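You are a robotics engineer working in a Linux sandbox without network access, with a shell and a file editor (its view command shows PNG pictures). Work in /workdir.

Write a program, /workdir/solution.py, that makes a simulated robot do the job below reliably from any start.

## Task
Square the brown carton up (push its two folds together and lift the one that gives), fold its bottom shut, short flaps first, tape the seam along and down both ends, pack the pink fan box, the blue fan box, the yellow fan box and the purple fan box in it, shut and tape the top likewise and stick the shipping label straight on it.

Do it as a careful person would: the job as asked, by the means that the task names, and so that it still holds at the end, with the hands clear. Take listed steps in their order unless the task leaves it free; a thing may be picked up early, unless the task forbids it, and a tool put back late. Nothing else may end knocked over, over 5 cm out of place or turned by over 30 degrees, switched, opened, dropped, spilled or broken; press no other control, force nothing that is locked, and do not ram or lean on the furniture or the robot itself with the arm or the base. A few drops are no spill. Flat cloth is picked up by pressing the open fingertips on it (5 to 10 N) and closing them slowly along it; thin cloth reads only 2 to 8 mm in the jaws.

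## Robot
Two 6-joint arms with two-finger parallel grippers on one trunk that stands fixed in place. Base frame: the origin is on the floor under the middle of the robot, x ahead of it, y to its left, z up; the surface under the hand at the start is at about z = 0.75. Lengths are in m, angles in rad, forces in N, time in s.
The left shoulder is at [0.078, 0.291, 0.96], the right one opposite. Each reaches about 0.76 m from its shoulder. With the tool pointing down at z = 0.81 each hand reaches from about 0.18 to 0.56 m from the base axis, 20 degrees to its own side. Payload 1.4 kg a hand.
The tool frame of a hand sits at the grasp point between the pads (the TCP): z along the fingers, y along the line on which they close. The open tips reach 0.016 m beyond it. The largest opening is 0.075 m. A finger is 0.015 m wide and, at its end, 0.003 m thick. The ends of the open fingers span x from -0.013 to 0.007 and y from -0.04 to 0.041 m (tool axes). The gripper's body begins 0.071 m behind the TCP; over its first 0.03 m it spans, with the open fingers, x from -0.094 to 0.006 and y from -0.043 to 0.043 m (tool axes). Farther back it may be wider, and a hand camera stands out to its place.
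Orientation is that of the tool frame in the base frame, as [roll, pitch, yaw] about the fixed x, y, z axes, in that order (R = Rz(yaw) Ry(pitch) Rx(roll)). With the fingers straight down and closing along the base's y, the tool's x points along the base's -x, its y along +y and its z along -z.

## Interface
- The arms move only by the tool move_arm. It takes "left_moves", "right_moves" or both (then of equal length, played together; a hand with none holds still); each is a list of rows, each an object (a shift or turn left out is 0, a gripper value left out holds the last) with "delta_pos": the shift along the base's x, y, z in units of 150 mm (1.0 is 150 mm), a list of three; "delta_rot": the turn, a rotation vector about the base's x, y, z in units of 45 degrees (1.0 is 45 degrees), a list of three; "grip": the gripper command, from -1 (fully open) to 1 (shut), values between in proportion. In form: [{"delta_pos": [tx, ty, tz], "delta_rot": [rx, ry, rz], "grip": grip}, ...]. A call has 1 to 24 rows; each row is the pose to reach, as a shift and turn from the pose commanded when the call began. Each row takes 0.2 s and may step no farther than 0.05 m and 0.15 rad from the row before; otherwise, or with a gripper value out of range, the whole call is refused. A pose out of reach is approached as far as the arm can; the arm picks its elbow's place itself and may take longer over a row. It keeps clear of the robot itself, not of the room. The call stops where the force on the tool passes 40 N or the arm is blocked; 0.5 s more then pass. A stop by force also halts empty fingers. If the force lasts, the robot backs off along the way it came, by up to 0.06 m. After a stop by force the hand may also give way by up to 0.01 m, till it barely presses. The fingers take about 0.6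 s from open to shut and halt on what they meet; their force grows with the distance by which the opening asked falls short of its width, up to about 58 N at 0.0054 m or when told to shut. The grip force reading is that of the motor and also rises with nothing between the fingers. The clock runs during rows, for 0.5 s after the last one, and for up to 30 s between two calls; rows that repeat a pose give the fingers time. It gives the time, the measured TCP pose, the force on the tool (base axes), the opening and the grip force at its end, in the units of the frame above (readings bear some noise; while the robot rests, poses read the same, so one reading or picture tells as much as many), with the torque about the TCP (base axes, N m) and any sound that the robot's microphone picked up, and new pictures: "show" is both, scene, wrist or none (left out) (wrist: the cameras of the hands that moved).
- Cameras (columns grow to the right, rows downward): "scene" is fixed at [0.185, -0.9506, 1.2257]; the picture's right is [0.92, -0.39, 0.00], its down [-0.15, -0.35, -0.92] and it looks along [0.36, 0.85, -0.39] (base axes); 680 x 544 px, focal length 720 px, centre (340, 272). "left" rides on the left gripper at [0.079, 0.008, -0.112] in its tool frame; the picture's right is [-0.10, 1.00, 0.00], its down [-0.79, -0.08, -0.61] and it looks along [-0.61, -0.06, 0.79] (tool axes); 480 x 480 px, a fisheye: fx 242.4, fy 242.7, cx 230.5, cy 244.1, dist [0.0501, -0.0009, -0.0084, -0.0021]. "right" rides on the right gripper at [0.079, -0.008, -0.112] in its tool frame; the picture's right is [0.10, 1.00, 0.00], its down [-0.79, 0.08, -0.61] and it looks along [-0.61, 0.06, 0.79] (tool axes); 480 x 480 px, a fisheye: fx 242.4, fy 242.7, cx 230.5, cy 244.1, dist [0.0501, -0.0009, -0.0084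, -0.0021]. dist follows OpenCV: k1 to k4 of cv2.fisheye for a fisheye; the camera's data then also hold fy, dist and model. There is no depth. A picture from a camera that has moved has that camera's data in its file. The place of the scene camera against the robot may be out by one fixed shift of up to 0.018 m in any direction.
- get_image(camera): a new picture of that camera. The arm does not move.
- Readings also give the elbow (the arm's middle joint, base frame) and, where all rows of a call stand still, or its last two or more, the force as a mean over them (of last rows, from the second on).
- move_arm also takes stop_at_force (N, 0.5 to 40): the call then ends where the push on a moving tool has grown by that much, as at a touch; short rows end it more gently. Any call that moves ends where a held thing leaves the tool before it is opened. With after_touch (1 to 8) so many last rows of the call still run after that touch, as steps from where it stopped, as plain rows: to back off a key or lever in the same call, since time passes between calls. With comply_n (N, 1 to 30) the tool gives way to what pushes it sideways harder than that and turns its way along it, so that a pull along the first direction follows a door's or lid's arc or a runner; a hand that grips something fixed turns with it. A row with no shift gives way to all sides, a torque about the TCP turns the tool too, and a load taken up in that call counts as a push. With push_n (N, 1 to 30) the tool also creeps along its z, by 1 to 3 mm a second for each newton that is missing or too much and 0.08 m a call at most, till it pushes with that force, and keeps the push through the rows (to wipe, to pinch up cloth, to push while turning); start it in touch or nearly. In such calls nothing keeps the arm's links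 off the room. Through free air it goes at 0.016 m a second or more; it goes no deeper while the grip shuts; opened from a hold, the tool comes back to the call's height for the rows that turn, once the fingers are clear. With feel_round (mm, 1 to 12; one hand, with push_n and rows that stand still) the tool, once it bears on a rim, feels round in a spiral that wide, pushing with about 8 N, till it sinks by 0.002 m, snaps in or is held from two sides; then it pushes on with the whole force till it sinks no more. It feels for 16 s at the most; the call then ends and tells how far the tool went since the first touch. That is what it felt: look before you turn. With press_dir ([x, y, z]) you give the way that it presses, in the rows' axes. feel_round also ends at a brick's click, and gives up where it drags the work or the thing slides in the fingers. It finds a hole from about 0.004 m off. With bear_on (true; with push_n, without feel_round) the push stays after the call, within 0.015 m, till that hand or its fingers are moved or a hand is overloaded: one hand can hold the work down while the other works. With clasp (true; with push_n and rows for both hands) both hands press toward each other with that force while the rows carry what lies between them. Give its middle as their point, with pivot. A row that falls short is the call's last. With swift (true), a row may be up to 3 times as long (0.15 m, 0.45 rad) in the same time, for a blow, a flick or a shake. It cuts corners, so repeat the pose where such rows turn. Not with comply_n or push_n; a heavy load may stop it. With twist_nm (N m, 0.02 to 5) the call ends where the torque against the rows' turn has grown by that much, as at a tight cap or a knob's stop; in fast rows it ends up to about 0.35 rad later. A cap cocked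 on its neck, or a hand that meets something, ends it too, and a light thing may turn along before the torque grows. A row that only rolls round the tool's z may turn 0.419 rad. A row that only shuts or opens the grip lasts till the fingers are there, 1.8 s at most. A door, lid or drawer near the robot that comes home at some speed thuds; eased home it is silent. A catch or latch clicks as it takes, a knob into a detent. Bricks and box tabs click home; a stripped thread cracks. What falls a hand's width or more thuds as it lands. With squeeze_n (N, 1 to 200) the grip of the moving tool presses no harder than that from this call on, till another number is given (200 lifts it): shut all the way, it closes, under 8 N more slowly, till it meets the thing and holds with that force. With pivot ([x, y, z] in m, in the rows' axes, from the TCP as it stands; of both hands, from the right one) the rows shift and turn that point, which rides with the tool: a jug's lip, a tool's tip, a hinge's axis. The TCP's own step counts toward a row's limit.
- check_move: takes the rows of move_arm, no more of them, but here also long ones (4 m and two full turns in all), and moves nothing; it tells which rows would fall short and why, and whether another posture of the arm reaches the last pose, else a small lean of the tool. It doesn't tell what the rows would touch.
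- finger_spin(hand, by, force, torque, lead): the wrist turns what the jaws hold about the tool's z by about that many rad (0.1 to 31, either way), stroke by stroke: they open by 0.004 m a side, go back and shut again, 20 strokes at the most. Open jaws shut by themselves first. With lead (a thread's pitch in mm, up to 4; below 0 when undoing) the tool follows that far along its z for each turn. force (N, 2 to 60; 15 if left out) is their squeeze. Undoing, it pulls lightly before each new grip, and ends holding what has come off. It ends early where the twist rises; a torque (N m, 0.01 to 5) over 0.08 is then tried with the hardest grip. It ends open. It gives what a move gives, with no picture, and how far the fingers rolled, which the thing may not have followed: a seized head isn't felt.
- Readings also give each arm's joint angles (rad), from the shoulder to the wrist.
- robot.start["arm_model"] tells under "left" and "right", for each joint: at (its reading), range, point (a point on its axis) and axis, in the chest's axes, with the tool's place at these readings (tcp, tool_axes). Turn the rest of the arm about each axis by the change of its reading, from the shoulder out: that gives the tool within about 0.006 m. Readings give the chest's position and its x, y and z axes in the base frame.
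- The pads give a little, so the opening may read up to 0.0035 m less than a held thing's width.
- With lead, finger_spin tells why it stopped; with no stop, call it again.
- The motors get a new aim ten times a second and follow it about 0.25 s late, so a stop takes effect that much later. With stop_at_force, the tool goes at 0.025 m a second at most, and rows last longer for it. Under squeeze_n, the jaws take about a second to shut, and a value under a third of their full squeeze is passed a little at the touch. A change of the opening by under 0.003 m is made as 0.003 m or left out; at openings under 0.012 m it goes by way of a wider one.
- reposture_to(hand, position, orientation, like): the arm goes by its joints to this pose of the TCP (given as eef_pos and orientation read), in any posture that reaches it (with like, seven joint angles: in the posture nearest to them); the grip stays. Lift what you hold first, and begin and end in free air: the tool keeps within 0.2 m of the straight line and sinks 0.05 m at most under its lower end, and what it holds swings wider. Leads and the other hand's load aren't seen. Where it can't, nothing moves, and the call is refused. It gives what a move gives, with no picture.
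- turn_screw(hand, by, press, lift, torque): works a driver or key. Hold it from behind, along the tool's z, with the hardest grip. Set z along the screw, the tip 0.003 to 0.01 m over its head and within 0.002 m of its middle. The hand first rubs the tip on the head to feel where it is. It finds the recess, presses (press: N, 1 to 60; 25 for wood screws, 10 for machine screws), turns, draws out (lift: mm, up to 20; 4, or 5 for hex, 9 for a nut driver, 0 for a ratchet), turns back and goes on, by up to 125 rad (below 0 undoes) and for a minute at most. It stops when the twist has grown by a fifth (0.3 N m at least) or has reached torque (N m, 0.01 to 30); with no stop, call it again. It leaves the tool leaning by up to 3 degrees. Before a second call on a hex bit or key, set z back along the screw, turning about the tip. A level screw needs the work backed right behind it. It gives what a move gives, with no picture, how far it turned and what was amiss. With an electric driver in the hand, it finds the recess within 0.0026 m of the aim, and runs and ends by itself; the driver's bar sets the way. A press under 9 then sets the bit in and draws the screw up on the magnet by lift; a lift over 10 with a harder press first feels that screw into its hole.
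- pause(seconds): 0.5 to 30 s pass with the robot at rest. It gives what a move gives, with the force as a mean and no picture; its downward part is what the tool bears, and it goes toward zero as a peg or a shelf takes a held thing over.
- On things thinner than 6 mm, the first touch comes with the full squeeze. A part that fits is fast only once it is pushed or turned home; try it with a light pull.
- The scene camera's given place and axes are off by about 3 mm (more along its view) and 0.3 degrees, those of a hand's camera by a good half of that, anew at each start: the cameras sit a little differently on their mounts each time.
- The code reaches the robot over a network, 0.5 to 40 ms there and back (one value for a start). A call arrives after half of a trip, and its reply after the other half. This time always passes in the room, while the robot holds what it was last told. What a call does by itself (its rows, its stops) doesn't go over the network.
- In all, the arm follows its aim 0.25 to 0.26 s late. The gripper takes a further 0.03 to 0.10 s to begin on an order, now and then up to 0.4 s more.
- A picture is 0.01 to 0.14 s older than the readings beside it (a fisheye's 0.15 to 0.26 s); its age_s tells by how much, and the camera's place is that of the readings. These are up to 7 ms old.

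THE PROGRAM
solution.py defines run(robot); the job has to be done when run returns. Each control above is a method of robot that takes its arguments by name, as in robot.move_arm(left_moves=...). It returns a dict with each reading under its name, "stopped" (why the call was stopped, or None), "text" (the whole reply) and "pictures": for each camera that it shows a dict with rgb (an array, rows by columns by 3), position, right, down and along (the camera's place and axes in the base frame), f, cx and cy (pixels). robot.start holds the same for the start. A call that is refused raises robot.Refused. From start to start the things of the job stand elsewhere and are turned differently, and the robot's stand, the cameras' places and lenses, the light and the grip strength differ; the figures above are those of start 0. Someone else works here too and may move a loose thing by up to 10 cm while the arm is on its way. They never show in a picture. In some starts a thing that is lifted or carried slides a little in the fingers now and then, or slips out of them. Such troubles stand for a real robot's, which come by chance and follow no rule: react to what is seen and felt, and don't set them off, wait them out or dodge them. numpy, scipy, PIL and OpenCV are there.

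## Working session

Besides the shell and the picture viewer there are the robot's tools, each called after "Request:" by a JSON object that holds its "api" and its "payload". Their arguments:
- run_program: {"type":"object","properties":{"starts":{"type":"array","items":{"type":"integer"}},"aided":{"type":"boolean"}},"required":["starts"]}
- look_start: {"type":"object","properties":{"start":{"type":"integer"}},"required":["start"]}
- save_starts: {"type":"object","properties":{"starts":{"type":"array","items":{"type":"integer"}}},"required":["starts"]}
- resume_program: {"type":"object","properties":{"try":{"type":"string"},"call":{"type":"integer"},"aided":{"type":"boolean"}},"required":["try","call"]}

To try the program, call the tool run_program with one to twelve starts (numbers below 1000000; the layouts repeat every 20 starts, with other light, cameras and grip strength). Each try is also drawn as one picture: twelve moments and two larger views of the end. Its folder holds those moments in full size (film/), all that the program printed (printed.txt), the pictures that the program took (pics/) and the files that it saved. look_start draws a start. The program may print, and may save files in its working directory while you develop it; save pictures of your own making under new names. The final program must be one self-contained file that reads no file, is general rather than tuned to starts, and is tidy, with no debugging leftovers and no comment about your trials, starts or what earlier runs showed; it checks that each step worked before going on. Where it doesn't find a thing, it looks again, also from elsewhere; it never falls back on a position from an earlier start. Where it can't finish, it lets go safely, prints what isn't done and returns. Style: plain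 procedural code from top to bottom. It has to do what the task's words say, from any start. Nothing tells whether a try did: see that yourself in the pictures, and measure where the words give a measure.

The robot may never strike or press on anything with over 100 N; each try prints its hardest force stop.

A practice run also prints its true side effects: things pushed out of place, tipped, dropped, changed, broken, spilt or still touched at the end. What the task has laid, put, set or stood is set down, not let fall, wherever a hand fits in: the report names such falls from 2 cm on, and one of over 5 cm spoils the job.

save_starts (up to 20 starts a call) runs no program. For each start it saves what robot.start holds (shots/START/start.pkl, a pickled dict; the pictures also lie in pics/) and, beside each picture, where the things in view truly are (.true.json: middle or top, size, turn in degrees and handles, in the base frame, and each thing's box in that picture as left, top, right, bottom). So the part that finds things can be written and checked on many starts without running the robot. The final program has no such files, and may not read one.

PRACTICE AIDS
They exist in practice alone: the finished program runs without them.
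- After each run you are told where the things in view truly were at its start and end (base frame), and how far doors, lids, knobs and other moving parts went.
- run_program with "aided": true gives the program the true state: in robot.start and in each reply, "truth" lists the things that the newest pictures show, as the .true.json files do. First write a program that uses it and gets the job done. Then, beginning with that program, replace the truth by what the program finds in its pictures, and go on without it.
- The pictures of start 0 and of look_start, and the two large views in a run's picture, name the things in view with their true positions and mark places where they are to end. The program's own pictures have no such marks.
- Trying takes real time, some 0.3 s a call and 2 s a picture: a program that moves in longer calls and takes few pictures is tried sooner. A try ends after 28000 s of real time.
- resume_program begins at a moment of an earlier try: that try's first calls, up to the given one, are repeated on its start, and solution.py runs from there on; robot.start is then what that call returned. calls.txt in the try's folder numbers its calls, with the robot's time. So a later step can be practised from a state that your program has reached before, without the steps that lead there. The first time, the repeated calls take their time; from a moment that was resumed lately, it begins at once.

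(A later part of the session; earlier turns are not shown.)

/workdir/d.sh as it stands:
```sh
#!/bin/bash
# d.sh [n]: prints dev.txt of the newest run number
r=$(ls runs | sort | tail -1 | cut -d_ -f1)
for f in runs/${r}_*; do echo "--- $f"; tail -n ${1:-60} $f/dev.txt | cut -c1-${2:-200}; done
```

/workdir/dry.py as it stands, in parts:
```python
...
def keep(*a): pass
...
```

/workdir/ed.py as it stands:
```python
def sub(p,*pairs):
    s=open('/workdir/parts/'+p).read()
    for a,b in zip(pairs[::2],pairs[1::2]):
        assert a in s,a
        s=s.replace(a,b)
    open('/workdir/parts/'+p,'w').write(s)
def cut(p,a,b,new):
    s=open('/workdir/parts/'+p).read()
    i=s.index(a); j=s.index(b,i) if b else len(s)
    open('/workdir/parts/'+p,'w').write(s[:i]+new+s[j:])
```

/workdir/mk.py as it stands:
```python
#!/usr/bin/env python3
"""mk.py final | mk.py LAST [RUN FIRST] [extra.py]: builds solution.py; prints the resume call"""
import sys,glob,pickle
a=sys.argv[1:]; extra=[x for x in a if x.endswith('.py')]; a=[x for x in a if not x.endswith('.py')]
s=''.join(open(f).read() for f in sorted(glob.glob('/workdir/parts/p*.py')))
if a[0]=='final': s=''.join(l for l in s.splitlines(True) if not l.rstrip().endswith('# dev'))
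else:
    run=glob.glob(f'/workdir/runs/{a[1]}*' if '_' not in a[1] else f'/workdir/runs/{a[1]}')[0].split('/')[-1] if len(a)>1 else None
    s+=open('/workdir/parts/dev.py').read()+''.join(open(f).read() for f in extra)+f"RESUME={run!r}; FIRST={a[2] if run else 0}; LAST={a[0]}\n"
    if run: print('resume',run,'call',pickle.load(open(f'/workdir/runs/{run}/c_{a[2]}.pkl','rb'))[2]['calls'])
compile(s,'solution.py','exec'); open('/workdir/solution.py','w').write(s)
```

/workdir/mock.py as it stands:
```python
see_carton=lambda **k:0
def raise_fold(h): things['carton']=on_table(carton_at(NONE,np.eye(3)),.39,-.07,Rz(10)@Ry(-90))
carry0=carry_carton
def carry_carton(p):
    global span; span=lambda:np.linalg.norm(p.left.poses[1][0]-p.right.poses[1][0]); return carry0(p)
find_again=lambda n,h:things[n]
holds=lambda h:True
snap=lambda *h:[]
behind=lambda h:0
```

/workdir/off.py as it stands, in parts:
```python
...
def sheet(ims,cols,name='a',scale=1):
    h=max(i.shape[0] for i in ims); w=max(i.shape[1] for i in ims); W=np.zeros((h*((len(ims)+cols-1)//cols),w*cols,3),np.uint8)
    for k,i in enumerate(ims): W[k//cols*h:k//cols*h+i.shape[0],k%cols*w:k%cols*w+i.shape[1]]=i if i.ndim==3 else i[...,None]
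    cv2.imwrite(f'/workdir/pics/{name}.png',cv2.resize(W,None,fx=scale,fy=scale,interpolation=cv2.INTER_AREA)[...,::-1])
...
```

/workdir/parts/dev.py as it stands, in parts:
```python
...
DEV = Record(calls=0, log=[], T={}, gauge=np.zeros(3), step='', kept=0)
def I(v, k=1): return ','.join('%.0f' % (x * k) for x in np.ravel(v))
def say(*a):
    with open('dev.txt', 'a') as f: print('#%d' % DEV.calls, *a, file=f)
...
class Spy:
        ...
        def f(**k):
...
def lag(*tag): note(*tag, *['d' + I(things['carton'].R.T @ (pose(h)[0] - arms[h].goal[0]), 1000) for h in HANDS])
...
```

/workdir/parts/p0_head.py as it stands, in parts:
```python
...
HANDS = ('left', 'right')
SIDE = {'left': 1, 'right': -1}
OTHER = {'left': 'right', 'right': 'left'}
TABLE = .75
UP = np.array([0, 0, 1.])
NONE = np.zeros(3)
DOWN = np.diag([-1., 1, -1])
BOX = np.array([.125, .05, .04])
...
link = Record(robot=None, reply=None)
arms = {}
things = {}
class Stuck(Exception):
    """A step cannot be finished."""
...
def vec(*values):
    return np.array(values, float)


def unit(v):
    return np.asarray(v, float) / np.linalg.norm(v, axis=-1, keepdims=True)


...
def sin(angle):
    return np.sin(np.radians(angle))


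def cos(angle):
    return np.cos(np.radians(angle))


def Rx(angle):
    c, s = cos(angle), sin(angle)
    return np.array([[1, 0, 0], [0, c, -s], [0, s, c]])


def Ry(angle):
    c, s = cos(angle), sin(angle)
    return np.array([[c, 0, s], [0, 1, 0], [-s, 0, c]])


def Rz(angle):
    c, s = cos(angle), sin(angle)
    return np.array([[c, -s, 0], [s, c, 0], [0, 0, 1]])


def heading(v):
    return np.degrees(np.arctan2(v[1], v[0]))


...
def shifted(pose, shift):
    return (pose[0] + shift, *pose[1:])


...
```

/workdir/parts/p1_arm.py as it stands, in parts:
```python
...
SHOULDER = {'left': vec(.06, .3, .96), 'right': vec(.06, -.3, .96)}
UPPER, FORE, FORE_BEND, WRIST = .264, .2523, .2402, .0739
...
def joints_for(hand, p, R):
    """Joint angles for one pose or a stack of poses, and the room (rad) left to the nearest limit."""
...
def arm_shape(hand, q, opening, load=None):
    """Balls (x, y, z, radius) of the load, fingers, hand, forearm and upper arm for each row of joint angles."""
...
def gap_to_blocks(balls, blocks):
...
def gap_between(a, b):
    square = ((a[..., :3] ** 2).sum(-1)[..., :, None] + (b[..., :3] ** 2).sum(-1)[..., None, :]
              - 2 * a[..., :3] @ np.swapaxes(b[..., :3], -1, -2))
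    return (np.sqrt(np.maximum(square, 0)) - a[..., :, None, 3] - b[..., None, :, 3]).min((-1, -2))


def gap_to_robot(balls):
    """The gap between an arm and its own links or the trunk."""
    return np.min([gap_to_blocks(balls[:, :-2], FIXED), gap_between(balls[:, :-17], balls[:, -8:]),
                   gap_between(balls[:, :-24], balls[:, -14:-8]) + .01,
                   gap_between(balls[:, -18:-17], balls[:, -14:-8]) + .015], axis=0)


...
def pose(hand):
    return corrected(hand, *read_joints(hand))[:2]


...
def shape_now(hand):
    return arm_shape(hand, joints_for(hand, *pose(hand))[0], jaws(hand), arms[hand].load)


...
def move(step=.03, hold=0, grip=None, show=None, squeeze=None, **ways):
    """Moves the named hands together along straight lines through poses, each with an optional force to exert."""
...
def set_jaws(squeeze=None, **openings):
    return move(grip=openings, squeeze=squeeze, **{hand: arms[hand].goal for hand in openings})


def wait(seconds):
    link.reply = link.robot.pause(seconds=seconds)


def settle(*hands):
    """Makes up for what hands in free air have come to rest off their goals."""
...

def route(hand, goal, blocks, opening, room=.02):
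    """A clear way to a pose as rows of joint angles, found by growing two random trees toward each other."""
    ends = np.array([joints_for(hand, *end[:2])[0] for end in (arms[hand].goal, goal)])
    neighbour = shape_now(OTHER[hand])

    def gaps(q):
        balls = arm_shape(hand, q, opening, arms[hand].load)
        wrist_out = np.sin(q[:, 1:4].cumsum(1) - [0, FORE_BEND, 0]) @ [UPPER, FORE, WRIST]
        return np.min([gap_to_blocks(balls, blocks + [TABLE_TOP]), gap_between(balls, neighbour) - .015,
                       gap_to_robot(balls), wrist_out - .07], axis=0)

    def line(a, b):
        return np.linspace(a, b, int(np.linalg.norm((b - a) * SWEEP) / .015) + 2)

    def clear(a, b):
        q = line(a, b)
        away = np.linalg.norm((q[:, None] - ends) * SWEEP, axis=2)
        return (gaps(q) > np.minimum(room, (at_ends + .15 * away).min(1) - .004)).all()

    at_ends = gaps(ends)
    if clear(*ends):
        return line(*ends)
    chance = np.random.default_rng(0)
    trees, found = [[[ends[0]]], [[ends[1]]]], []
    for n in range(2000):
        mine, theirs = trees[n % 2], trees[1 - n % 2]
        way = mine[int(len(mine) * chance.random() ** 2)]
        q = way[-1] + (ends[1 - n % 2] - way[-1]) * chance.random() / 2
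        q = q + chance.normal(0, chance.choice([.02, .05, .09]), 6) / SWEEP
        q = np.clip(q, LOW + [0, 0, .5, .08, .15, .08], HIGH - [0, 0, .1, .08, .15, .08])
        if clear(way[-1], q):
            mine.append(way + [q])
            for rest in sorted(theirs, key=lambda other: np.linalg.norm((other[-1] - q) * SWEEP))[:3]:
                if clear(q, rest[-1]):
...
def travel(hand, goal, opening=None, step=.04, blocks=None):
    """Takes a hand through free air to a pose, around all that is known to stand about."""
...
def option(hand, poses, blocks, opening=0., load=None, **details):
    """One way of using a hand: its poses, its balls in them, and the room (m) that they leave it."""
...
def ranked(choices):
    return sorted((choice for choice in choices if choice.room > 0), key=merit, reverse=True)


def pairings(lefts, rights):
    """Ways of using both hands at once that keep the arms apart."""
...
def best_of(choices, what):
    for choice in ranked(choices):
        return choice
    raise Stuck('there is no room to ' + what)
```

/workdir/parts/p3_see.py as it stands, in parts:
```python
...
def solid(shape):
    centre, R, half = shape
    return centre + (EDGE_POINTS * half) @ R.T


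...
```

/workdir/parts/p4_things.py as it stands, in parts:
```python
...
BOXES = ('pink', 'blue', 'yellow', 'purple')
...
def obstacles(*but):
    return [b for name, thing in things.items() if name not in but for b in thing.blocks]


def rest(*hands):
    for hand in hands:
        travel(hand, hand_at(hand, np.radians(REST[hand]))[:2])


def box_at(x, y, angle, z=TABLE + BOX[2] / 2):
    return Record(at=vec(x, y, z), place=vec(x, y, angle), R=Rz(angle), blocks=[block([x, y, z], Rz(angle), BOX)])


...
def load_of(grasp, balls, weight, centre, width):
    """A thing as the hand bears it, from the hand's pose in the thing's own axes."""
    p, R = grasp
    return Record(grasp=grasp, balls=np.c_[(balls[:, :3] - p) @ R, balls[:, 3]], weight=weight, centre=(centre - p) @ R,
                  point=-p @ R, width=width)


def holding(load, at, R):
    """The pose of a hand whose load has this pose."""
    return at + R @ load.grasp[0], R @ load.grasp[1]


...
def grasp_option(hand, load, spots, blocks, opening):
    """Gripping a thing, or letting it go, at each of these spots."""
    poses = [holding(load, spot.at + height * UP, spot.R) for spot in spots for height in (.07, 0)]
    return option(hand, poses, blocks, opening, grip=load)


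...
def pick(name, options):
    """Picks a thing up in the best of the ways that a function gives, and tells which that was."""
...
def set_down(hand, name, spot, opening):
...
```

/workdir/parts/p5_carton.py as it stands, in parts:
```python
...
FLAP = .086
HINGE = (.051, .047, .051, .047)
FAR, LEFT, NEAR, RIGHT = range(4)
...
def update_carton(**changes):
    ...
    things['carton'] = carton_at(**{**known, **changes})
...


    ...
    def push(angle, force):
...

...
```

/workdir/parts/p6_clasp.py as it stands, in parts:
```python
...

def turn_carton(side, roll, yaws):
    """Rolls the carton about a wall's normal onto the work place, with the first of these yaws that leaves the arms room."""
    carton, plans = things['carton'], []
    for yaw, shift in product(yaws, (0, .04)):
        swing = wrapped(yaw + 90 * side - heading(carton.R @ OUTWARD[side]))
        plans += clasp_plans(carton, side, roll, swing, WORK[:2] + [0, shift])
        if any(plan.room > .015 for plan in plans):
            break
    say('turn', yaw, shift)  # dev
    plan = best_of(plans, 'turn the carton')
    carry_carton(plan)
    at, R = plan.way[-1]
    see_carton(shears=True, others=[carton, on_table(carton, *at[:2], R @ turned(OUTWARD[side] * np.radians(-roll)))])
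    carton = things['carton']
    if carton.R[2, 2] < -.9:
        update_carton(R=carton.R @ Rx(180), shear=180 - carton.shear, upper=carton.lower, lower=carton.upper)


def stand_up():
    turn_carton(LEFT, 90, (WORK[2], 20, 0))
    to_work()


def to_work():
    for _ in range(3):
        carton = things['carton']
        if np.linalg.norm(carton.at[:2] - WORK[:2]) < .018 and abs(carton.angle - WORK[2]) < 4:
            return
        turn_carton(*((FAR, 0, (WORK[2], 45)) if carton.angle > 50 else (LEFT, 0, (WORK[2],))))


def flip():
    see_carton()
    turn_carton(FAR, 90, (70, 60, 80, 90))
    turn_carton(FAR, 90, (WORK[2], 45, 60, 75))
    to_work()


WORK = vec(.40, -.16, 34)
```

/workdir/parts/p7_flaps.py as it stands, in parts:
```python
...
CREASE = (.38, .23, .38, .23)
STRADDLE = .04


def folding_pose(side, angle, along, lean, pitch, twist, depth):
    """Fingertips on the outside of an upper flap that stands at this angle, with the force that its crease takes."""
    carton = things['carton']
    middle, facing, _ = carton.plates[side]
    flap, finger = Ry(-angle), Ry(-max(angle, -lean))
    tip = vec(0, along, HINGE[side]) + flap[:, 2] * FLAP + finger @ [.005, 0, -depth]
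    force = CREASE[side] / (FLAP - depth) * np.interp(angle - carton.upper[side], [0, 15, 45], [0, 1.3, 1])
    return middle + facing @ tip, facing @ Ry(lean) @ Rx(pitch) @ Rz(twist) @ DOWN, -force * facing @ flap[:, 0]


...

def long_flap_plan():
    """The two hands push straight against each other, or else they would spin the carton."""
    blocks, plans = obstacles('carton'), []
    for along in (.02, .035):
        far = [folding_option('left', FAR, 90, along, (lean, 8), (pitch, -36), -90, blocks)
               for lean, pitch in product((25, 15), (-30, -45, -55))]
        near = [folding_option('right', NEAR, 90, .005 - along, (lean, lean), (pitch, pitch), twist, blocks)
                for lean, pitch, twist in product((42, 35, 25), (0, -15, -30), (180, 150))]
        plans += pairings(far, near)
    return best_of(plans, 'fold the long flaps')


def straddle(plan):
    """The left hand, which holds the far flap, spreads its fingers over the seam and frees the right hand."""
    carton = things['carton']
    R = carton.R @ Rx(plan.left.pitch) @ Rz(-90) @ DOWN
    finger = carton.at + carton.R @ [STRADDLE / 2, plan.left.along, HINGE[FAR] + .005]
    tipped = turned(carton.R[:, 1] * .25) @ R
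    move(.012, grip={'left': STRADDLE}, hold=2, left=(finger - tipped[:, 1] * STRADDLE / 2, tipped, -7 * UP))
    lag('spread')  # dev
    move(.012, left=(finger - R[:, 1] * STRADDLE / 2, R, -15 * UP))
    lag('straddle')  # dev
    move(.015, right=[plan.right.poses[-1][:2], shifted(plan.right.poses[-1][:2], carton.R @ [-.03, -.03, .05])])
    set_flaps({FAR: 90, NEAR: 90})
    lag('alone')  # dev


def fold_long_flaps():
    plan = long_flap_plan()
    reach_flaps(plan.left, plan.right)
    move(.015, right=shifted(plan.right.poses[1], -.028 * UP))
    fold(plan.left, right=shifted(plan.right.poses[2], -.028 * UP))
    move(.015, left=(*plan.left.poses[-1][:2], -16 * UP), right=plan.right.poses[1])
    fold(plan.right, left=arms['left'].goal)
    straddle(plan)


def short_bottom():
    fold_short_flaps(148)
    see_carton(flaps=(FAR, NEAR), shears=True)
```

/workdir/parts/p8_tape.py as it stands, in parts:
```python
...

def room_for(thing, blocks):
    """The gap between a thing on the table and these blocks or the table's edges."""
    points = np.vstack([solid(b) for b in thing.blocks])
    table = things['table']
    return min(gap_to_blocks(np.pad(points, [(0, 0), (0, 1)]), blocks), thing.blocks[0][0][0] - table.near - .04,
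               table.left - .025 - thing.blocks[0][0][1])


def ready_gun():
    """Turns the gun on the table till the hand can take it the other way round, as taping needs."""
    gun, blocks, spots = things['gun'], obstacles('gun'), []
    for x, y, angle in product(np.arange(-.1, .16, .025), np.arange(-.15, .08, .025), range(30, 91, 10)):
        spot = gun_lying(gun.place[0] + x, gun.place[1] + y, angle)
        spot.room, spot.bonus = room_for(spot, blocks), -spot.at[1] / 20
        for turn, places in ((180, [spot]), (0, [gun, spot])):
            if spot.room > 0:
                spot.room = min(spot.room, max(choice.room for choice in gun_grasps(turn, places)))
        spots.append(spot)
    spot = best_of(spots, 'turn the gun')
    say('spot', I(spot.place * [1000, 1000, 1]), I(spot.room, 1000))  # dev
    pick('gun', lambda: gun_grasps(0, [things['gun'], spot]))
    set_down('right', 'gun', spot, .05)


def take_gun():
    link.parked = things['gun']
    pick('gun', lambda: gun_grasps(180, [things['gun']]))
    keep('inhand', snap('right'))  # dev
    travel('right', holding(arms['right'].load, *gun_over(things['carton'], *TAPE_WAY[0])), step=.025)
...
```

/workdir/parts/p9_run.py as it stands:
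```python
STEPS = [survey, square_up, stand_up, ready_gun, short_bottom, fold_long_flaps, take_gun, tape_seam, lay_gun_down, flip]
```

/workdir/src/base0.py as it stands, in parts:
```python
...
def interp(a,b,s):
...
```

```bash
cd /workdir && git init -q 2>/dev/null; mv parts/p9_run.py parts/pz_run.py; python3 - <<'E'
from ed import *
sub('p6_clasp.py',"(70, 60, 80, 90)","(50, 60, 70)","(WORK[2], 45, 60, 75)","(45, 60, 75)")
cut('p7_flaps.py',"def folding_pose","def long_flap_plan",'''def folding_pose(side, way, angle, along, lean, pitch, twist):
    """Fingertips that push an upper flap inward (way 1) or outward (-1) at this angle, with the force that it takes."""
    carton = things['carton']
    middle, facing, _ = carton.plates[side]
    depth = np.interp(angle, [30, 110], [.022, .04 if side in (LEFT, RIGHT) else .022])
    flap, finger = Ry(-angle), Ry(-way * max(way * angle, -lean))
    tip = vec(0, along, HINGE[side]) + flap[:, 2] * FLAP + finger @ [.005 * way, 0, -depth]
    force = CREASE[side] / (FLAP - depth) * np.interp(way * (angle - carton.upper[side]), [0, 15, 45], [0, 1.3, 1])
    return middle + facing @ tip, facing @ Ry(way * lean) @ Rx(pitch) @ Rz(twist) @ DOWN, -way * force * facing @ flap[:, 0]


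def folding_option(hand, side, end, along, leans, pitches, twist, blocks, beyond=()):
    """A way to bend an upper flap to an angle and perhaps on through further ones. It starts above the flap's edge."""
    start = things['carton'].upper[side]
    way = np.sign(end - start)
    poses = [folding_pose(side, way, angle, along, *[np.interp(way * angle, [20, 90], pair) for pair in (leans, pitches)], twist)
             for angle in np.r_[start - 14 * way, np.linspace(start, end, 7), beyond]]
    poses.insert(0, shifted(poses[0], -.04 * poses[0][1][:, 2]))
    return option(hand, poses, blocks, along=along, pitch=pitches[1], bonus=-abs(along) / 20,
                  hold=(along, leans, pitches, twist),  # dev
                  )


def short_flap_options(hand, alongs, beyond):
    side, carton = LEFT if hand == 'left' else RIGHT, things['carton']
    blocks = obstacles('carton') + [shifted(carton.plates[4 + 2 * n], -.012 * UP) for n in (FAR, NEAR)]
    s = SIDE[hand]
    for along, lean, first, last, twist in product(alongs, (20, 10), (8, -8, -25, 25), (8, 16, 0, -10, -25), (-90, -115)):
        yield folding_option(hand, side, 95, s * along, (lean, 5), (s * first, s * last), s * twist, blocks, beyond)


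def reach_flaps(*choices):
    for choice in choices:
        say('fold', choice.hand, choice.hold, I(choice.room, 1000))  # dev
        travel(choice.hand, choice.poses[0], opening=max(choice.opening, .002))
    move(.015, **{choice.hand: choice.poses[1] for choice in choices})
    settle(*[choice.hand for choice in choices])


def fold(**ways):
    """Takes flaps round, pushing harder where one lags. A hand that is not named takes up the level part of the push."""
    effort = dict.fromkeys(ways, 1)
    backing = {hand: arms[hand].goal for hand in HANDS if hand not in ways}
    for row in zip(*ways.values()):
        for _ in range(4):
            goals = {hand: (p, R, force * effort[hand]) for hand, (p, R, force) in zip(ways, row)}
            level = sum(force for _, _, force in goals.values()) * [1, 1, 0]
            move(.012, **goals, **{hand: (p, R, force * UP - level) for hand, (p, R, force) in backing.items()})
            short = {hand: (p - pose(hand)[0]) @ force / max(np.linalg.norm(force), 1) for hand, (p, _, force) in goals.items()}
            effort = {hand: np.clip(effort[hand] + 25 * short[hand], .8, 2) for hand in ways}
            if max(short.values()) < .005:
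                break
        lag(_, I(list(effort.values()), 100))  # dev
        if max(behind(hand) for hand in ways) > .025:
            raise Stuck('a flap does not give')


def leave_flaps(*choices):
    ways = {hand: [(*arms[hand].goal[:2], arms[hand].goal[2] * UP)] * 3 for hand in HANDS}
    move(.015, **{**ways, **{choice.hand: [choice.poses[n][:2] for n in (8, 6, 0)] for choice in choices}})
    lag('out')  # dev


def set_flaps(angles):
    update_carton(upper=[angles.get(side, angle) for side, angle in enumerate(things['carton'].upper)])


def fold_short_flaps():
    """Folds both short flaps in at once, so that the carton stays put, and so far that they spring back to level."""
    plan = best_of(pairings(*[short_flap_options(hand, (.04, .02), PAST_LEVEL) for hand in HANDS]), 'fold the short flaps')
    reach_flaps(plan.left, plan.right)
    fold(left=plan.left.poses[2:], right=plan.right.poses[2:])
    wait(10)
    leave_flaps(plan.left, plan.right)
    set_flaps({LEFT: 90, RIGHT: 90})


''')
sub('p7_flaps.py',"STRADDLE = .04\n","STRADDLE = .04\nPAST_LEVEL = (115, 133, 148)\n","fold_short_flaps(148)","fold_short_flaps()")
cut('p7_flaps.py',"    move(.015, right=shifted(plan.right.poses[1], -.028","    straddle(plan)\n\n","""    move(.012, right=[shifted(at, -.028 * UP) for at in plan.right.poses[1:3]])
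    fold(left=plan.left.poses[2:])
    move(.015, left=(*plan.left.poses[-1][:2], -16 * UP), right=plan.right.poses[1])
    fold(right=plan.right.poses[2:])
""")
cut('p8_tape.py',"def room_for","def ready_gun","")
open('parts/p4_things.py','a').write('''def room_for(thing, blocks):
    """The gap between a thing on the table and these blocks or the table's edges."""
    points = np.vstack([solid(b) for b in thing.blocks])
    table = things['table']
    return min(gap_to_blocks(np.pad(points, [(0, 0), (0, 1)]), blocks), thing.blocks[0][0][0] - table.near - .04,
               table.left - .025 - thing.blocks[0][0][1])


def moving_options(name, spots, grips, opening):
    """Ways to take a thing to one of these spots with one of these grips (hand, load)."""
    blocks, options = obstacles(name), []
    usable = ranked(grasp_option(hand, load, [things[name]], blocks, opening) for hand, load in grips)
    for spot, grip in product(ranked(spots), usable):
        choice = grasp_option(grip.hand, grip.grip, [things[name], spot], blocks, opening)
        choice.spot, choice.room, choice.bonus = spot, min(choice.room, spot.room) - .004, spot.bonus
        options += ranked([choice])
        if len(options) > 200:
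            break
    return options


def relocate(name, spots, grips, opening):
    choice = pick(name, lambda: moving_options(name, spots, grips, opening))
    say('to', I(choice.spot.place * [1000, 1000, 1]), choice.hand)  # dev
    set_down(choice.hand, name, choice.spot, opening)


''')
open('parts/p9_pack.py','w').write('''

# ---------------------------------------------------------------- the fan boxes

BOX_BALLS = np.array([(x, y, 0, .02) for x in (-.045, -.015, .015, .045) for y in (-.008, .008)])
BERTHS = ((-.052, -.056, 0), (.015, -.03, 0), (.042, .02, 0), (-.052, -.056, 1))
AROUND_BOX = .072


def box_load(lean, turn):
    return load_of((Rz(turn) @ [-.014, 0, -.002], Rz(turn) @ Ry(-lean) @ DOWN), BOX_BALLS, 1., NONE, BOX[1])


BOX_GRIPS = [(hand, box_load(lean, turn)) for hand, lean, turn in product(HANDS, (0, 15, 30, 45), (0, 180))]


def box_spots(blocks, rate):
    """The free spots for a box, each with the room that a function gives it."""
    spots = []
    for x, y, angle in product(np.arange(.22, .6, .025), np.arange(-.1, .45, .025), range(0, 180, 30)):
        spot = box_at(x, y, angle)
        room = room_for(spot, blocks) - .01
        if room > 0:
            room = min(room, rate(spot))
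            spots += [Record(**vars(box_at(x, y, angle + turn)), room=room, bonus=0) for turn in (0, 180)]
    return spots


def dragging_options(name):
    """Fingertips on a box's top that draw it toward the robot."""
    box, blocks = things[name], obstacles(name)
    for hand, swerve, length in product(HANDS, (0, -25, 25, -50, 50), (.08, .04)):
        out = heading(box.at - SHOULDER[hand])
        pull = -length * Rz(out + swerve)[:, 0]
        tip = box.at + BOX[2] / 2 * UP - box.R[:, 1] * (box.R[:, 1] @ unit(pull)) * .008
        free = min(room_for(box_at(*box.place + pull * share), blocks) for share in (.5, 1))
        for lean, twist in product((30, 40), (0, -60, 60, -105, 105)):
            R = Rz(out) @ Ry(-lean) @ Rz(twist) @ DOWN
            choice = option(hand, [(p, R) for p in (tip + .03 * UP, tip, tip + pull, tip + pull + .03 * UP)], blocks,
                            bonus=length * cos(swerve) / 4, way=unit(pull))
            choice.room = min(choice.room, free)
            yield choice


def drag(name):
    before, choice = things[name], best_of(dragging_options(name), 'reach the %s box' % name)
    hand, (above, start, end, off) = choice.hand, choice.poses
    travel(hand, above, opening=.002)
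    settle(hand)
    if np.linalg.norm(find_again(name, hand).at - before.at) < .01:
        force = 2.5 * choice.way - 5 * UP
        move(.01, **{hand: [start, (*start, -5 * UP), (*start, force), (*end, force)]})
        say('drag', name, I(choice.room, 1000), I(end[0] - start[0], 1000), I(pose(hand)[0] - end[0], 1000))  # dev
        things[name] = box_at(*before.place + (pose(hand)[0] - start[0]) * [1, 1, 0])
        move(.015, **{hand: [pose(hand), off]})
        find_again(name, hand)


def shift_box(name, spots):
    for _ in range(4):
        if not moving_options(name, spots, BOX_GRIPS, AROUND_BOX):
            drag(name)
    relocate(name, spots, BOX_GRIPS, AROUND_BOX)


def splay_near_flap():
    """Bends the near flap out of the way of the hand's camera, while the left hand holds the carton by the far flap."""
    carton, blocks = things['carton'], obstacles('carton')
    centre, axes, _ = carton.plates[4 + 2 * FAR]
    pinches = []
    for along, pitch in product((.02, .04, .06), (-25, -35, -45)):
        at = centre + axes[:, 1] * along, axes @ Rx(pitch) @ Rz(-90) @ DOWN
        pinches.append(option('left', [shifted(at, .06 * UP)] + [at] * 8, blocks, .04, bonus=-along / 10,
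                              hold=(along, pitch),  # dev
                              ))
    pulls = [folding_option('right', NEAR, -100, along, (lean, 0), (pitch, pitch), twist, blocks)
             for along, lean, pitch, twist in product((-.02, 0, .02), (8, 0), (0, -15, -30), (180, 150, 120))]
    plan = best_of(pairings(pinches, pulls), 'open the carton wide')
    reach_flaps(plan.left, plan.right)
    set_jaws(squeeze=30, left=0)
    move(.01, left=(*plan.left.poses[1], -6 * UP))
    fold(right=plan.right.poses[2:])
    leave_flaps(plan.right)
    set_flaps({NEAR: -50})
    move(.01, left=plan.left.poses[1])
    set_jaws(left=.04)
    move(.02, left=plan.left.poses[0])
    see_carton(flaps=(FAR, NEAR))


def packing_grips(name, box):
    return [grasp_option('right', box_load(0, turn), [box], obstacles(name), AROUND_BOX) for turn in (0, 180)]


def pack(name, first, last, layer):
    """Lowers a box into the carton at one place along it, and slides it on to another, pushing its neighbours along."""
    def rate(box):
        return max(choice.room for choice in packing_grips(name, box))

    if rate(things[name]) < .004:
        rest('right')
        shift_box(name, box_spots(obstacles(name), rate))
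    rest('left')
    pick(name, lambda: packing_grips(name, things[name]))
    carton, load = things['carton'], box_load(0, 0)
    arms['right'].load = load
    floor = TABLE + .008 + (layer + .5) * BOX[2] - carton.at[2]

    def inside(y, z):
        return holding(load, carton.at + carton.R @ [-.01, y, z], carton.R)

    travel('right', inside(first, .11), step=.025)
    settle('right')
    keep('inhand', snap('right')); lag('over')  # dev
    move(.015, right=inside(first, floor + .006))
    settle('right')
    lag('low')  # dev
    move(.006, right=[inside(last, floor + .004), inside(last, floor - .002)])
    lag('in')  # dev
    arms['right'].load = None
    set_jaws(right=BOX[1] + .007)
    move(.015, right=[inside(last, floor + .03), inside(first, .11)])
    keep('packed', snap('right')); lag('up', *[I(carton.R.T @ (np.array(DEV.T[n + ' fan box']['centre']) - carton.at), 1000) for n in BOXES[:BOXES.index(name) + 1]])  # dev


def pack_boxes():
    for name, berth in zip(BOXES, BERTHS):
        pack(name, *berth)
''')
sub('pz_run.py',"flip]","flip, splay_near_flap, pack_boxes]")
E
echo "
for n in BOXES: DEV.T[n+' fan box']={'centre':[0,0,0]}" >> mock.py
./mk.py 11 046_start7 4 && time python3 dry.py "$(cat mock.py)" | grep "FAIL\|END\|clasp\|fold\|hold\| to \|drag\|pick"
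```

```text
resume 046_start7 call 107
#107 fold left (0.04, (20, 5), (8, 16), -90) 7
#108 fold right (-0.02, (10, 5), (25, 0), 115) 3
#123 == 5 fold_long_flaps t=258
#123 fold left (0.02, (25, 8), (-45, -36), -90) 48
#124 fold right (-0.015, (42, 42), (-15, -15), 150) 41
#148 pick gun -0,1,1 0,0,0 31
#158 hold ('85', -130, 64, 0) 34
#180 clasp 11 ((-60, -40, 90), '0,35,0') ((210, 41, 0), '0,35,0') 0.002
#189 clasp 16 ((180, -41, 0), '0,-35,0') ((-30, -40, -90), '0,-35,0') 0.075
#197 clasp 26 ((315, -41, 0), '0,35,0') ((-30, -40, -90), '0,35,0') 0.075
#205 clasp 14 ((150, 32, 0), '35,0,0') ((60, -55, -45), '35,0,0') 0.075
#215 clasp 29 ((210, 32, 0), '0,0,0') ((30, -55, -90), '0,0,0') 0.075
#223 fold left (0.02, -45) 72
#225 fold right (0.02, (0, 0), (0, 0), 120) 22
#245 pick pink 0,-0,0 -1,2,0 26
#247 to 320,75,0 left
#257 pick pink -0,1,1 0,0,0 36
#271 pick blue -0,0,-0 -1,2,0 26
#273 to 320,75,0 left
#284 pick blue -0,0,-0 0,0,0 36
#298 pick yellow -0,0,-0 -1,2,0 26
#300 to 320,75,240 left
#313 pick yellow -0,0,-0 0,0,0 31
#326 drag purple 39 -70,39,0 -45,26,-51
#330 pick purple -0,0,-0 -1,2,0 26
#332 to 320,75,240 left
#345 pick purple -0,-0,-0 0,0,0 31
#354 END t=733
real	0m39.724s
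user	0m39.594s
sys	0m0.268s
```

```bash
cd /workdir && python3 - <<'E'
from ed import *
sub('p6_clasp.py',"def turn_carton(side, roll, yaws):","def turn_carton(sides, roll, yaws):","for yaw, shift in product(yaws, (0, .04)):","for shift, yaw, side in product((0, .04), yaws, sides):","plan.room > .015","plan.room > .008",
"turn_carton(LEFT, 90","turn_carton([LEFT], 90","turn_carton(FAR, 90","turn_carton([FAR], 90","OUTWARD[side] * np.radians(-roll)","OUTWARD[plan.left.side] * np.radians(-roll)",
"turn_carton(*((FAR, 0, (WORK[2], 45)) if carton.angle > 50 else (LEFT, 0, (WORK[2],))))","turn_carton([LEFT, FAR], 0, (WORK[2], 42, 48))")
E
./mk.py 11 046_start7 4 && time python3 dry.py "$(cat mock.py)" | grep "FAIL\|END\|clasp\|turn"
```

```text
resume 046_start7 call 107
#180 turn 50 0
#180 clasp 9 ((-60, -40, 90), '0,35,0') ((225, 41, 0), '0,35,0') 0.002
#181 FAIL Stuck there is no clear way for the right hand flip:1357 turn_carton:1334 carry_carton:5 carry_carton:1310 travel:418 route:410
real	0m18.127s
user	0m17.947s
sys	0m0.354s
```

```bash
cd /workdir && python3 dry.py "$(cat mock.py)
r0_=route
def route(hand,goal,blocks,opening,room=.02):
    try: return r0_(hand,goal,blocks,opening,room)
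    except Stuck:
        pickle.dump((arms,things,link.reply,hand,goal,blocks,opening),open('/tmp/route.pkl','wb')); raise
" >/dev/null; cat > t13.py <<'E'
from off import *
a,t,link.reply,hand,goal,blocks,opening=pickle.load(open('/tmp/route.pkl','rb')); arms.update(a); things.update(t)
ends = np.array([joints_for(hand, *end[:2])[0] for end in (arms[hand].goal, goal)]); print(np.degrees(ends).round())
q=np.linspace(*ends,14); balls=arm_shape(hand,q,opening)
for n,th in things.items(): print(n,I(gap_to_blocks(balls,th.blocks),1000)) if gap_to_blocks(balls,th.blocks).min()<.05 else 0
print('arm',I(gap_between(balls,shape_now(OTHER[hand]))-.015,1000)); print('self',I(gap_to_robot(balls),1000))
print('out',I(np.sin(q[:, 1:4].cumsum(1) - [0, FORE_BEND, 0]) @ [UPPER, FORE, WRIST]-.07,1000))
for room in (.02,.012,.006):
    t0=time.time()
    try: print(room,len(route(hand,goal,blocks,opening,room)),time.time()-t0)
    except Stuck: print(room,'no',time.time()-t0)
E
python3 t13.py
```

```text
[[-40.  41.  83.  53.  14. 101.]
 [ 62. -32. 169.  -1. -49. -16.]]
table 32,84,144,204,240,277,316,322,322,322,322,322,322,322
carton 169,115,48,13,4,-14,-12,-12,-12,-13,-12,-11,5,22
gun 32,25,37,48,77,118,143,167,190,212,232,248,264,278
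arm 393,313,244,190,160,158,143,131,126,127,146,175,195,212
self 85,88,90,92,94,95,96,89,56,32,20,16,13,12
out 343,326,306,286,264,241,218,194,170,146,122,98,75,54
0.02 no 14.310120105743408
0.012 104 5.436050891876221
0.006 90 0.922886848449707
```

```bash
cd /workdir && python3 - <<'E'
from ed import *
sub('p1_arm.py',"def route(hand, goal, blocks, opening, room=.02):","def route(hand, goal, blocks, opening):","gap_to_robot(balls), wrist_out","gap_to_robot(balls) + .008, wrist_out",
"    at_ends = gaps(ends)\n","    at_ends, room = gaps(ends), .02\n",
"        mine, theirs = trees","        room = room if found else np.interp(n, [300, 1500], [.02, .004])\n        mine, theirs = trees")
E
./mk.py 11 046_start7 4 && time python3 dry.py "$(cat mock.py)" | grep "FAIL\|END\|clasp\|turn"
```

```text
resume 046_start7 call 107
#180 turn 50 0
#180 clasp 9 ((-60, -40, 90), '0,35,0') ((225, 41, 0), '0,35,0') 0.002
#189 turn 45 0
#189 clasp 12 ((-60, -40, 45), '0,0,0') ((285, 32, 0), '0,0,0') 0.002
#197 turn 34.0 0
#197 clasp 13 ((165, 20, 0), '35,0,20') ((60, -55, -45), '35,0,20') 0.075
#338 END t=706
real	0m36.579s
user	0m36.386s
sys	0m0.385s
```

Request:
{"api": "resume_program", "payload": {"try": "046_start7", "call": 107, "aided": true}}

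```text
start 7: the program ran to its end; ended at 322 s after 59 calls; force stops 0; side effects: ec carton back bottom is still touched; ec carton front bottom is still touched; picture: runs/053_start7/film.png
truly, at the start (base frame, m): brown carton middle [0.376, -0.057, 0.752], turned -81.0 degrees; pink fan box middle [0.393, 0.149, 0.77], turned 171.0 degrees; brown carton inside top [0.332, -0.064, 0.838], turned -81.0 degrees; blue fan box middle [0.352, 0.269, 0.77], turned 172.0 degrees; yellow fan box middle [0.578, 0.168, 0.77], turned -1.0 degrees; purple fan box middle [0.614, -0.007, 0.77], turned -91.0 degrees; shipping label middle [0.702, -0.299, 0.825], turned -86.0 degrees; brown carton front bottom flap middle [0.283, -0.071, 0.752], turned to 0.0 degrees (shut 90.0, open 0.0); brown carton left bottom flap middle [0.281, -0.036, 0.759], turned to 0.0 degrees (shut 90.0, open 0.0); brown carton left wall middle [0.37, -0.022, 0.759], turned to 2.0 degrees (shut 90.0, open 0.0); brown carton back bottom flap middle [0.309, -0.239, 0.762], turned to 0.0 degrees (shut 90.0, open 0.0); brown carton back wall middle [0.402, -0.225, 0.762], turned to 178.0 degrees (shut 90.0, open 0.0); brown carton left top flap middle [0.459, -0.009, 0.759], turned to 0.0 degrees (shut 90.0, open 0.0); brown carton front top flap middle [0.468, -0.043, 0.752], turned to 0.0 degrees (shut 90.0, open 0.0); brown carton right bottom flap middle [0.318, -0.273, 0.755], turned to -0.0 degrees (shut 90.0, open 0.0); brown carton right wall middle [0.407, -0.26, 0.755], turned to 2.0 degrees (shut 90.0, open 0.0)
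truly, at the end (base frame, m): brown carton middle [0.316, -0.204, 0.886], turned -57.0 degrees; pink fan box middle [0.393, 0.151, 0.77], turned 173.0 degrees; brown carton inside top [0.389, -0.157, 0.931], turned -57.0 degrees; blue fan box middle [0.352, 0.269, 0.77], turned 172.0 degrees; yellow fan box middle [0.578, 0.168, 0.77], turned -1.0 degrees; purple fan box middle [0.614, -0.007, 0.77], turned -91.0 degrees; shipping label middle [0.702, -0.299, 0.825], turned -86.0 degrees; brown carton left bottom flap middle [0.347, -0.094, 0.932], turned to 91.2 degrees (shut 90.0, open 0.0); brown carton back bottom flap middle [0.429, -0.138, 0.937], turned to 90.4 degrees (shut 90.0, open 0.0); brown carton front bottom flap middle [0.352, -0.18, 0.937], turned to 90.3 degrees (shut 90.0, open 0.0); brown carton left wall middle [0.325, -0.057, 0.886], turned to 87.9 degrees (shut 90.0, open 0.0); brown carton back wall middle [0.465, -0.115, 0.886], turned to 92.1 degrees (shut 90.0, open 0.0); brown carton right bottom flap middle [0.435, -0.225, 0.93], turned to 94.9 degrees (shut 90.0, open 0.0); brown carton right wall middle [0.457, -0.261, 0.886], turned to 87.9 degrees (shut 90.0, open 0.0); brown carton left top flap middle [0.325, -0.057, 0.796], turned to 1.1 degrees (shut 90.0, open 0.0); brown carton back top flap middle [0.464, -0.115, 0.793], turned to 1.9 degrees (shut 90.0, open 0.0)
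truly, parts that move: brown carton front bottom flap turns from 90 (shut) to 0 (open) degrees: 0 at the start, -4.5 to 90.3 on the way, 90.3 at the end; brown carton left bottom flap turns from 90 (shut) to 0 (open) degrees: 0 at the start, 0 to 142.4 on the way, 91.2 at the end; brown carton left wall turns from 90 (shut) to 0 (open) degrees: 2 at the start, 2 to 98.2 on the way, 87.9 at the end; brown carton back bottom flap turns from 90 (shut) to 0 (open) degrees: 0 at the start, -4.9 to 90.4 on the way, 90.4 at the end; brown carton back wall turns from 90 (shut) to 0 (open) degrees: 178 at the start, 81.8 to 178 on the way, 92.1 at the end; brown carton left top flap turns from 90 (shut) to 0 (open) degrees: 0 at the start, 0 to 1.2 on the way, 1.1 at the end; brown carton front top flap turns from 90 (shut) to 0 (open) degrees: 0 at the start, -3.4 to 1.3 on the way, -3.1 at the end; brown carton right bottom flap turns from 90 (shut) to 0 (open) degrees: -0 at the start, -0 to 156.2 on the way, 94.9 at the end
```

```bash
cd /workdir && ./d.sh 200 | grep -v "heard rip" | sed -E 's/bb90 fb90 lb9. lw88 rb9.//; s/ F [-0-9, ]+//; s/up180//; s/ lw88//' | cut -c1-130
```

```text
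--- runs/053_start7
#107 == 4 short_bottom t=230
#107 fold left (0.04, (20, 5), (8, 16), -90) 7
#108 fold right (-0.02, (10, 5), (25, 0), 115) 3
#114 0 100,100 d0,3,-4 d2,-6,-2 C 396,-160,886 y33/0   lw89
#115 0 99,96 d0,1,-6 d-4,0,-4 C 394,-159,886 y32/0   lb16 lw98 rb17
#118 2 120,138 d1,4,-3 d-2,-4,-2 C 394,-159,886 y32/0   lb30 lw98 rb29
#119 0 132,150 d1,5,2 d-4,-5,3 C 394,-159,886 y32/0   bb-5 fb-4 lb42 lw98 rb40
#120 0 142,159 d-2,-1,5 d4,-3,2 C 397,-162,886 y32/0   bb-4 fb-4 lb57 lw95 rb60
#121 0 134,145 d-3,-11,-1 d3,2,-6 C 400,-164,886 y32/0   lb81 lw92 rb81
#122 0 118,125 d-3,-9,-7 d5,3,-8 C 400,-164,886 y32/0   lb102 lw92 rb99
#123 0 80,119 d-1,-1,-19 d4,5,-5 C 400,-164,886 y32/0   lb138 lw92 rb113
#124 0 80,108 d0,-5,-8 d2,-2,-4 C 400,-164,886 y32/0   lb142 lw92 rb134
#127 2 142,80 d-1,-5,-0 d4,-2,-2 C 396,-159,887 y32/-0   lb142 lw91 rb155
#129 out d3,-4,-4 d2,1,-0 C 395,-160,886 y30/0   lb86 rb95
#133 seen 394,-162,887 y30 s89 -2,90,0,90 0.97 C 395,-160,886 y30/0   lb86 rb95
#133 == 5 fold_long_flaps t=274
#133 fold left (0.035, (25, 8), (-55, -36), -90) 59
#134 fold right (-0.030000000000000002, (42, 42), (-30, -30), 150) 29
#141 0 100 d8,1,-4 d-1,-0,0 C 400,-156,886 y31/0   lb86 rb95
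#142 0 96 d-0,3,-5 d4,-4,1 C 394,-160,886 y33/0   bb16 fb10 lb86 rb95
#143 0 107 d7,2,-3 d4,-4,2 C 393,-160,886 y33/0   bb26 fb10 lb86 rb95
#145 1 128 d0,1,-3 d4,-5,2 C 393,-160,886 y33/0   bb48 fb9 lb86 rb95
#146 0 94 d-6,7,-12 d4,-4,2 C 394,-160,886 y33/0   bb72 fb8 lb88 rb95
#147 0 84 d-0,6,-4 d2,-1,1 C 394,-160,886 y33/0   bb79 fb6 lb89 rb95
#148 0 85 d3,6,0 d2,-2,1 C 395,-159,886 y33/0   bb90 fb5 lb90 rb95
#150 0 100 d1,3,6 d-1,0,-1 C 395,-159,886 y33/0   bb90 lb91 rb95
#151 0 98 d1,4,5 d-0,-4,-4 C 394,-160,886 y33/0   bb90 fb16 lb91 rb95
#152 0 99 d2,4,5 d-2,-2,-3 C 394,-160,886 y33/0   bb90 fb29 lb91 rb95
#153 0 101 d2,4,4 d-4,-2,-3 C 394,-159,886 y33/0   bb90 fb43 lb91 rb95
#154 0 99 d2,3,8 d-4,-1,-3 C 394,-159,886 y33/0   bb90 fb58 lb91 rb95
#155 0 97 d2,4,4 d-5,0,-2 C 395,-159,886 y33/0   bb90 fb74 lb91 rb95
#156 0 97 d4,4,4 d-5,-1,-0 C 396,-159,886 y33/0   
#157 spread d9,2,1 d-3,-1,-0 C 399,-156,886 y33/0   
#158 straddle d11,1,5 d-2,-2,-0 C 399,-157,886 y33/0   
#159 alone d8,1,4 d1,1,-3 C 397,-158,886 y33/0   
#159 == 6 take_gun t=309
#164 again gun 1 0.87 44,79,-57
#166 again gun 2 0.83 43,79,-57
#166 FAIL Stuck there is no room to grip the gun take_gun:1538 pick:1018 best_of:470
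```

```bash
cd /workdir && grep "spot\|pick\|down\|again" runs/046_start7/dev.txt; rm -f pics/a.png; cat > t13.py <<'E'
from off import *
load(7); print(things['gun'].place); load('046_start7',4); print(things['gun'].place)
F=sorted(glob.glob('runs/053_start7/film/*')); print([f.split('/')[-1] for f in F])
sheet([cv2.imread(F[i])[...,::-1] for i in (0,5,9,11)],4,scale=.45)
E
python3 t13.py
```

```text
#90 spot 421,-553,40 31
#94 again gun 1 0.90 -7,-1,1
#97 pick gun -0,-1,-1 0,-0,1 46
#104 down gun 0,0,9 0,-0,-3
[  0.471  -0.478 -13.   ]
[ 0.421 -0.553 40.   ]
['00_168s.png', '01_177s.png', '02_187s.png', '03_197s.png', '04_211s.png', '05_222s.png', '06_249s.png', '07_266s.png', '08_281s.png', '09_296s.png', '10_315s.png', '11_322s.png']
```

View /workdir/pics/a.png

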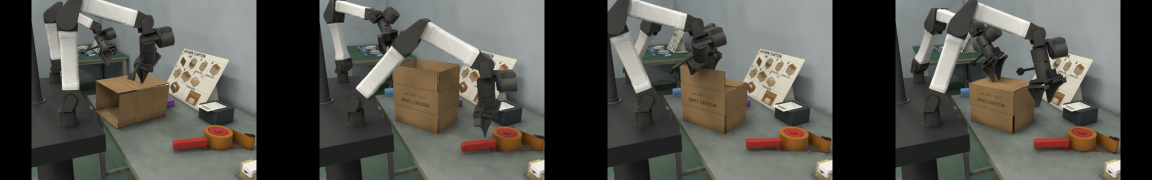

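```bash
cd /workdir && for r in 046 049 053; do grep -E "^ *(9[7-9]|10[0-3])[: ]" runs/${r}_start7/calls.txt | cut -c1-170; echo; done; rm -f pics/a.png; cat > t13.py <<'E'
from off import *
F=sorted(glob.glob('runs/053_start7/film/*'))
sheet([cv2.imread(F[i])[200:,250:,::-1] for i in (3,4)],4,scale=.8)
E
python3 t13.py
```

```text
97 216.6 s move_arm
98 217.7 s move_arm
99 219.5 s move_arm
100 222.4 s move_arm
101 223.1 s move_arm
102 223.8 s move_arm
103 224.6 s move_arm

97 216.6 s move_arm
98 217.7 s move_arm
99 219.5 s move_arm
100 222.4 s move_arm
101 223.1 s move_arm
102 223.8 s move_arm
103 224.6 s move_arm

97 216.6 s move_arm
98 217.7 s move_arm
99 219.3 s move_arm
100 222.2 s move_arm
101 223.1 s move_arm
102 223.8 s move_arm
103 224.5 s move_arm
```

View /workdir/pics/a.png

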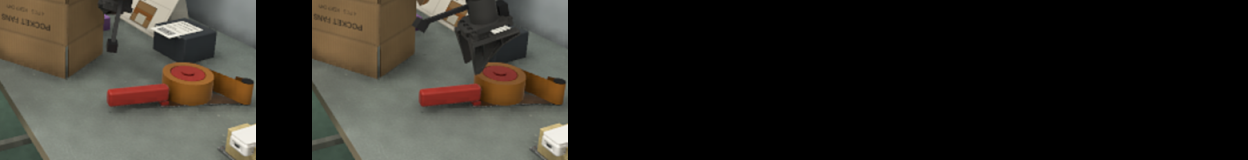

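```bash
cd /workdir
python3 - <<'E'
from ed import *
sub('p7_flaps.py',"(115, 133, 148)","(115, 135, 153)")
E
cat > e.sh <<'E'
#!/bin/bash
/workdir/d.sh 400 | grep -v "heard rip" | sed -E 's/bb90 fb90 lb9. lw8. rb9.//; s/ F [-0-9, ]+$//; s/up180//; s/ lw88//; s/ +/ /g' | sed -n "/$1/,\$p" | cut -c1-150
E
chmod +x e.sh; ./mk.py 11 046_start7 3
```

```text
resume 046_start7 call 90
```

Request:
{"api": "resume_program", "payload": {"try": "046_start7", "call": 90, "aided": true}}

```text
start 7: the program ran to its end; ended at 549 s after 204 calls; force stops 0; side effects: none; picture: runs/054_start7/film.png
truly, at the start (base frame, m): brown carton middle [0.376, -0.057, 0.752], turned -81.0 degrees; pink fan box middle [0.393, 0.149, 0.77], turned 171.0 degrees; brown carton inside top [0.332, -0.064, 0.838], turned -81.0 degrees; blue fan box middle [0.352, 0.269, 0.77], turned 172.0 degrees; yellow fan box middle [0.578, 0.168, 0.77], turned -1.0 degrees; purple fan box middle [0.614, -0.007, 0.77], turned -91.0 degrees; shipping label middle [0.702, -0.299, 0.825], turned -86.0 degrees; brown carton front bottom flap middle [0.283, -0.071, 0.752], turned to 0.0 degrees (shut 90.0, open 0.0); brown carton left bottom flap middle [0.281, -0.036, 0.759], turned to 0.0 degrees (shut 90.0, open 0.0); brown carton left wall middle [0.37, -0.022, 0.759], turned to 2.0 degrees (shut 90.0, open 0.0); brown carton back bottom flap middle [0.309, -0.239, 0.762], turned to 0.0 degrees (shut 90.0, open 0.0); brown carton back wall middle [0.402, -0.225, 0.762], turned to 178.0 degrees (shut 90.0, open 0.0); brown carton left top flap middle [0.459, -0.009, 0.759], turned to 0.0 degrees (shut 90.0, open 0.0); brown carton front top flap middle [0.468, -0.043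, 0.752], turned to 0.0 degrees (shut 90.0, open 0.0); brown carton right bottom flap middle [0.318, -0.273, 0.755], turned to -0.0 degrees (shut 90.0, open 0.0); brown carton right wall middle [0.407, -0.26, 0.755], turned to 2.0 degrees (shut 90.0, open 0.0)
truly, at the end (base frame, m): brown carton middle [0.349, -0.166, 0.925], turned -39.0 degrees; pink fan box middle [0.393, 0.151, 0.77], turned 173.0 degrees; brown carton inside top [0.378, -0.132, 0.839], turned -39.0 degrees; blue fan box middle [0.352, 0.269, 0.77], turned 172.0 degrees; yellow fan box middle [0.578, 0.168, 0.77], turned -1.0 degrees; purple fan box middle [0.614, -0.007, 0.77], turned -91.0 degrees; shipping label middle [0.702, -0.299, 0.825], turned -86.0 degrees; brown carton left bottom flap middle [0.321, -0.082, 0.84], turned to 89.8 degrees (shut 90.0, open 0.0); brown carton left wall middle [0.258, -0.091, 0.838], turned to 88.0 degrees (shut 90.0, open 0.0); brown carton front bottom flap middle [0.382, -0.127, 0.882], turned to 90.1 degrees (shut 90.0, open 0.0); brown carton front top flap middle [0.29, -0.239, 0.925], turned to 0.7 degrees (shut 90.0, open 0.0); brown carton left top flap middle [0.201, -0.161, 0.838], turned to 0.6 degrees (shut 90.0, open 0.0); brown carton back bottom flap middle [0.386, -0.131, 0.795], turned to 89.9 degrees (shut 90.0, open 0.0); brown carton right top flap middle [0.388, -0.314, 0.839], turned to 1.4 degrees (shut 90.0, open 0.0); brown carton right bottom flap middle [0.439, -0.186, 0.837], turned to 96.9 degrees (shut 90.0, open 0.0); brown carton back wall middle [0.354, -0.17, 0.752], turned to 92.0 degrees (shut 90.0, open 0.0)
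truly, parts that move: brown carton front bottom flap turns from 90 (shut) to 0 (open) degrees: 0 at the start, -4.6 to 90.4 on the way, 90.1 at the end; brown carton left bottom flap turns from 90 (shut) to 0 (open) degrees: 0 at the start, 0 to 143.5 on the way, 89.8 at the end; brown carton left wall turns from 90 (shut) to 0 (open) degrees: 2 at the start, 2 to 98.3 on the way, 88 at the end; brown carton back bottom flap turns from 90 (shut) to 0 (open) degrees: 0 at the start, -5.5 to 90.5 on the way, 89.9 at the end; brown carton back wall turns from 90 (shut) to 0 (open) degrees: 178 at the start, 81.7 to 178 on the way, 92 at the end; brown carton left top flap turns from 90 (shut) to 0 (open) degrees: 0 at the start, 0 to 1.2 on the way, 0.6 at the end; brown carton front top flap turns from 90 (shut) to 0 (open) degrees: 0 at the start, -2.5 to 1.9 on the way, 0.7 at the end; brown carton right bottom flap turns from 90 (shut) to 0 (open) degrees: -0 at the start, -0 to 164.1 on the way, 96.9 at the end
```

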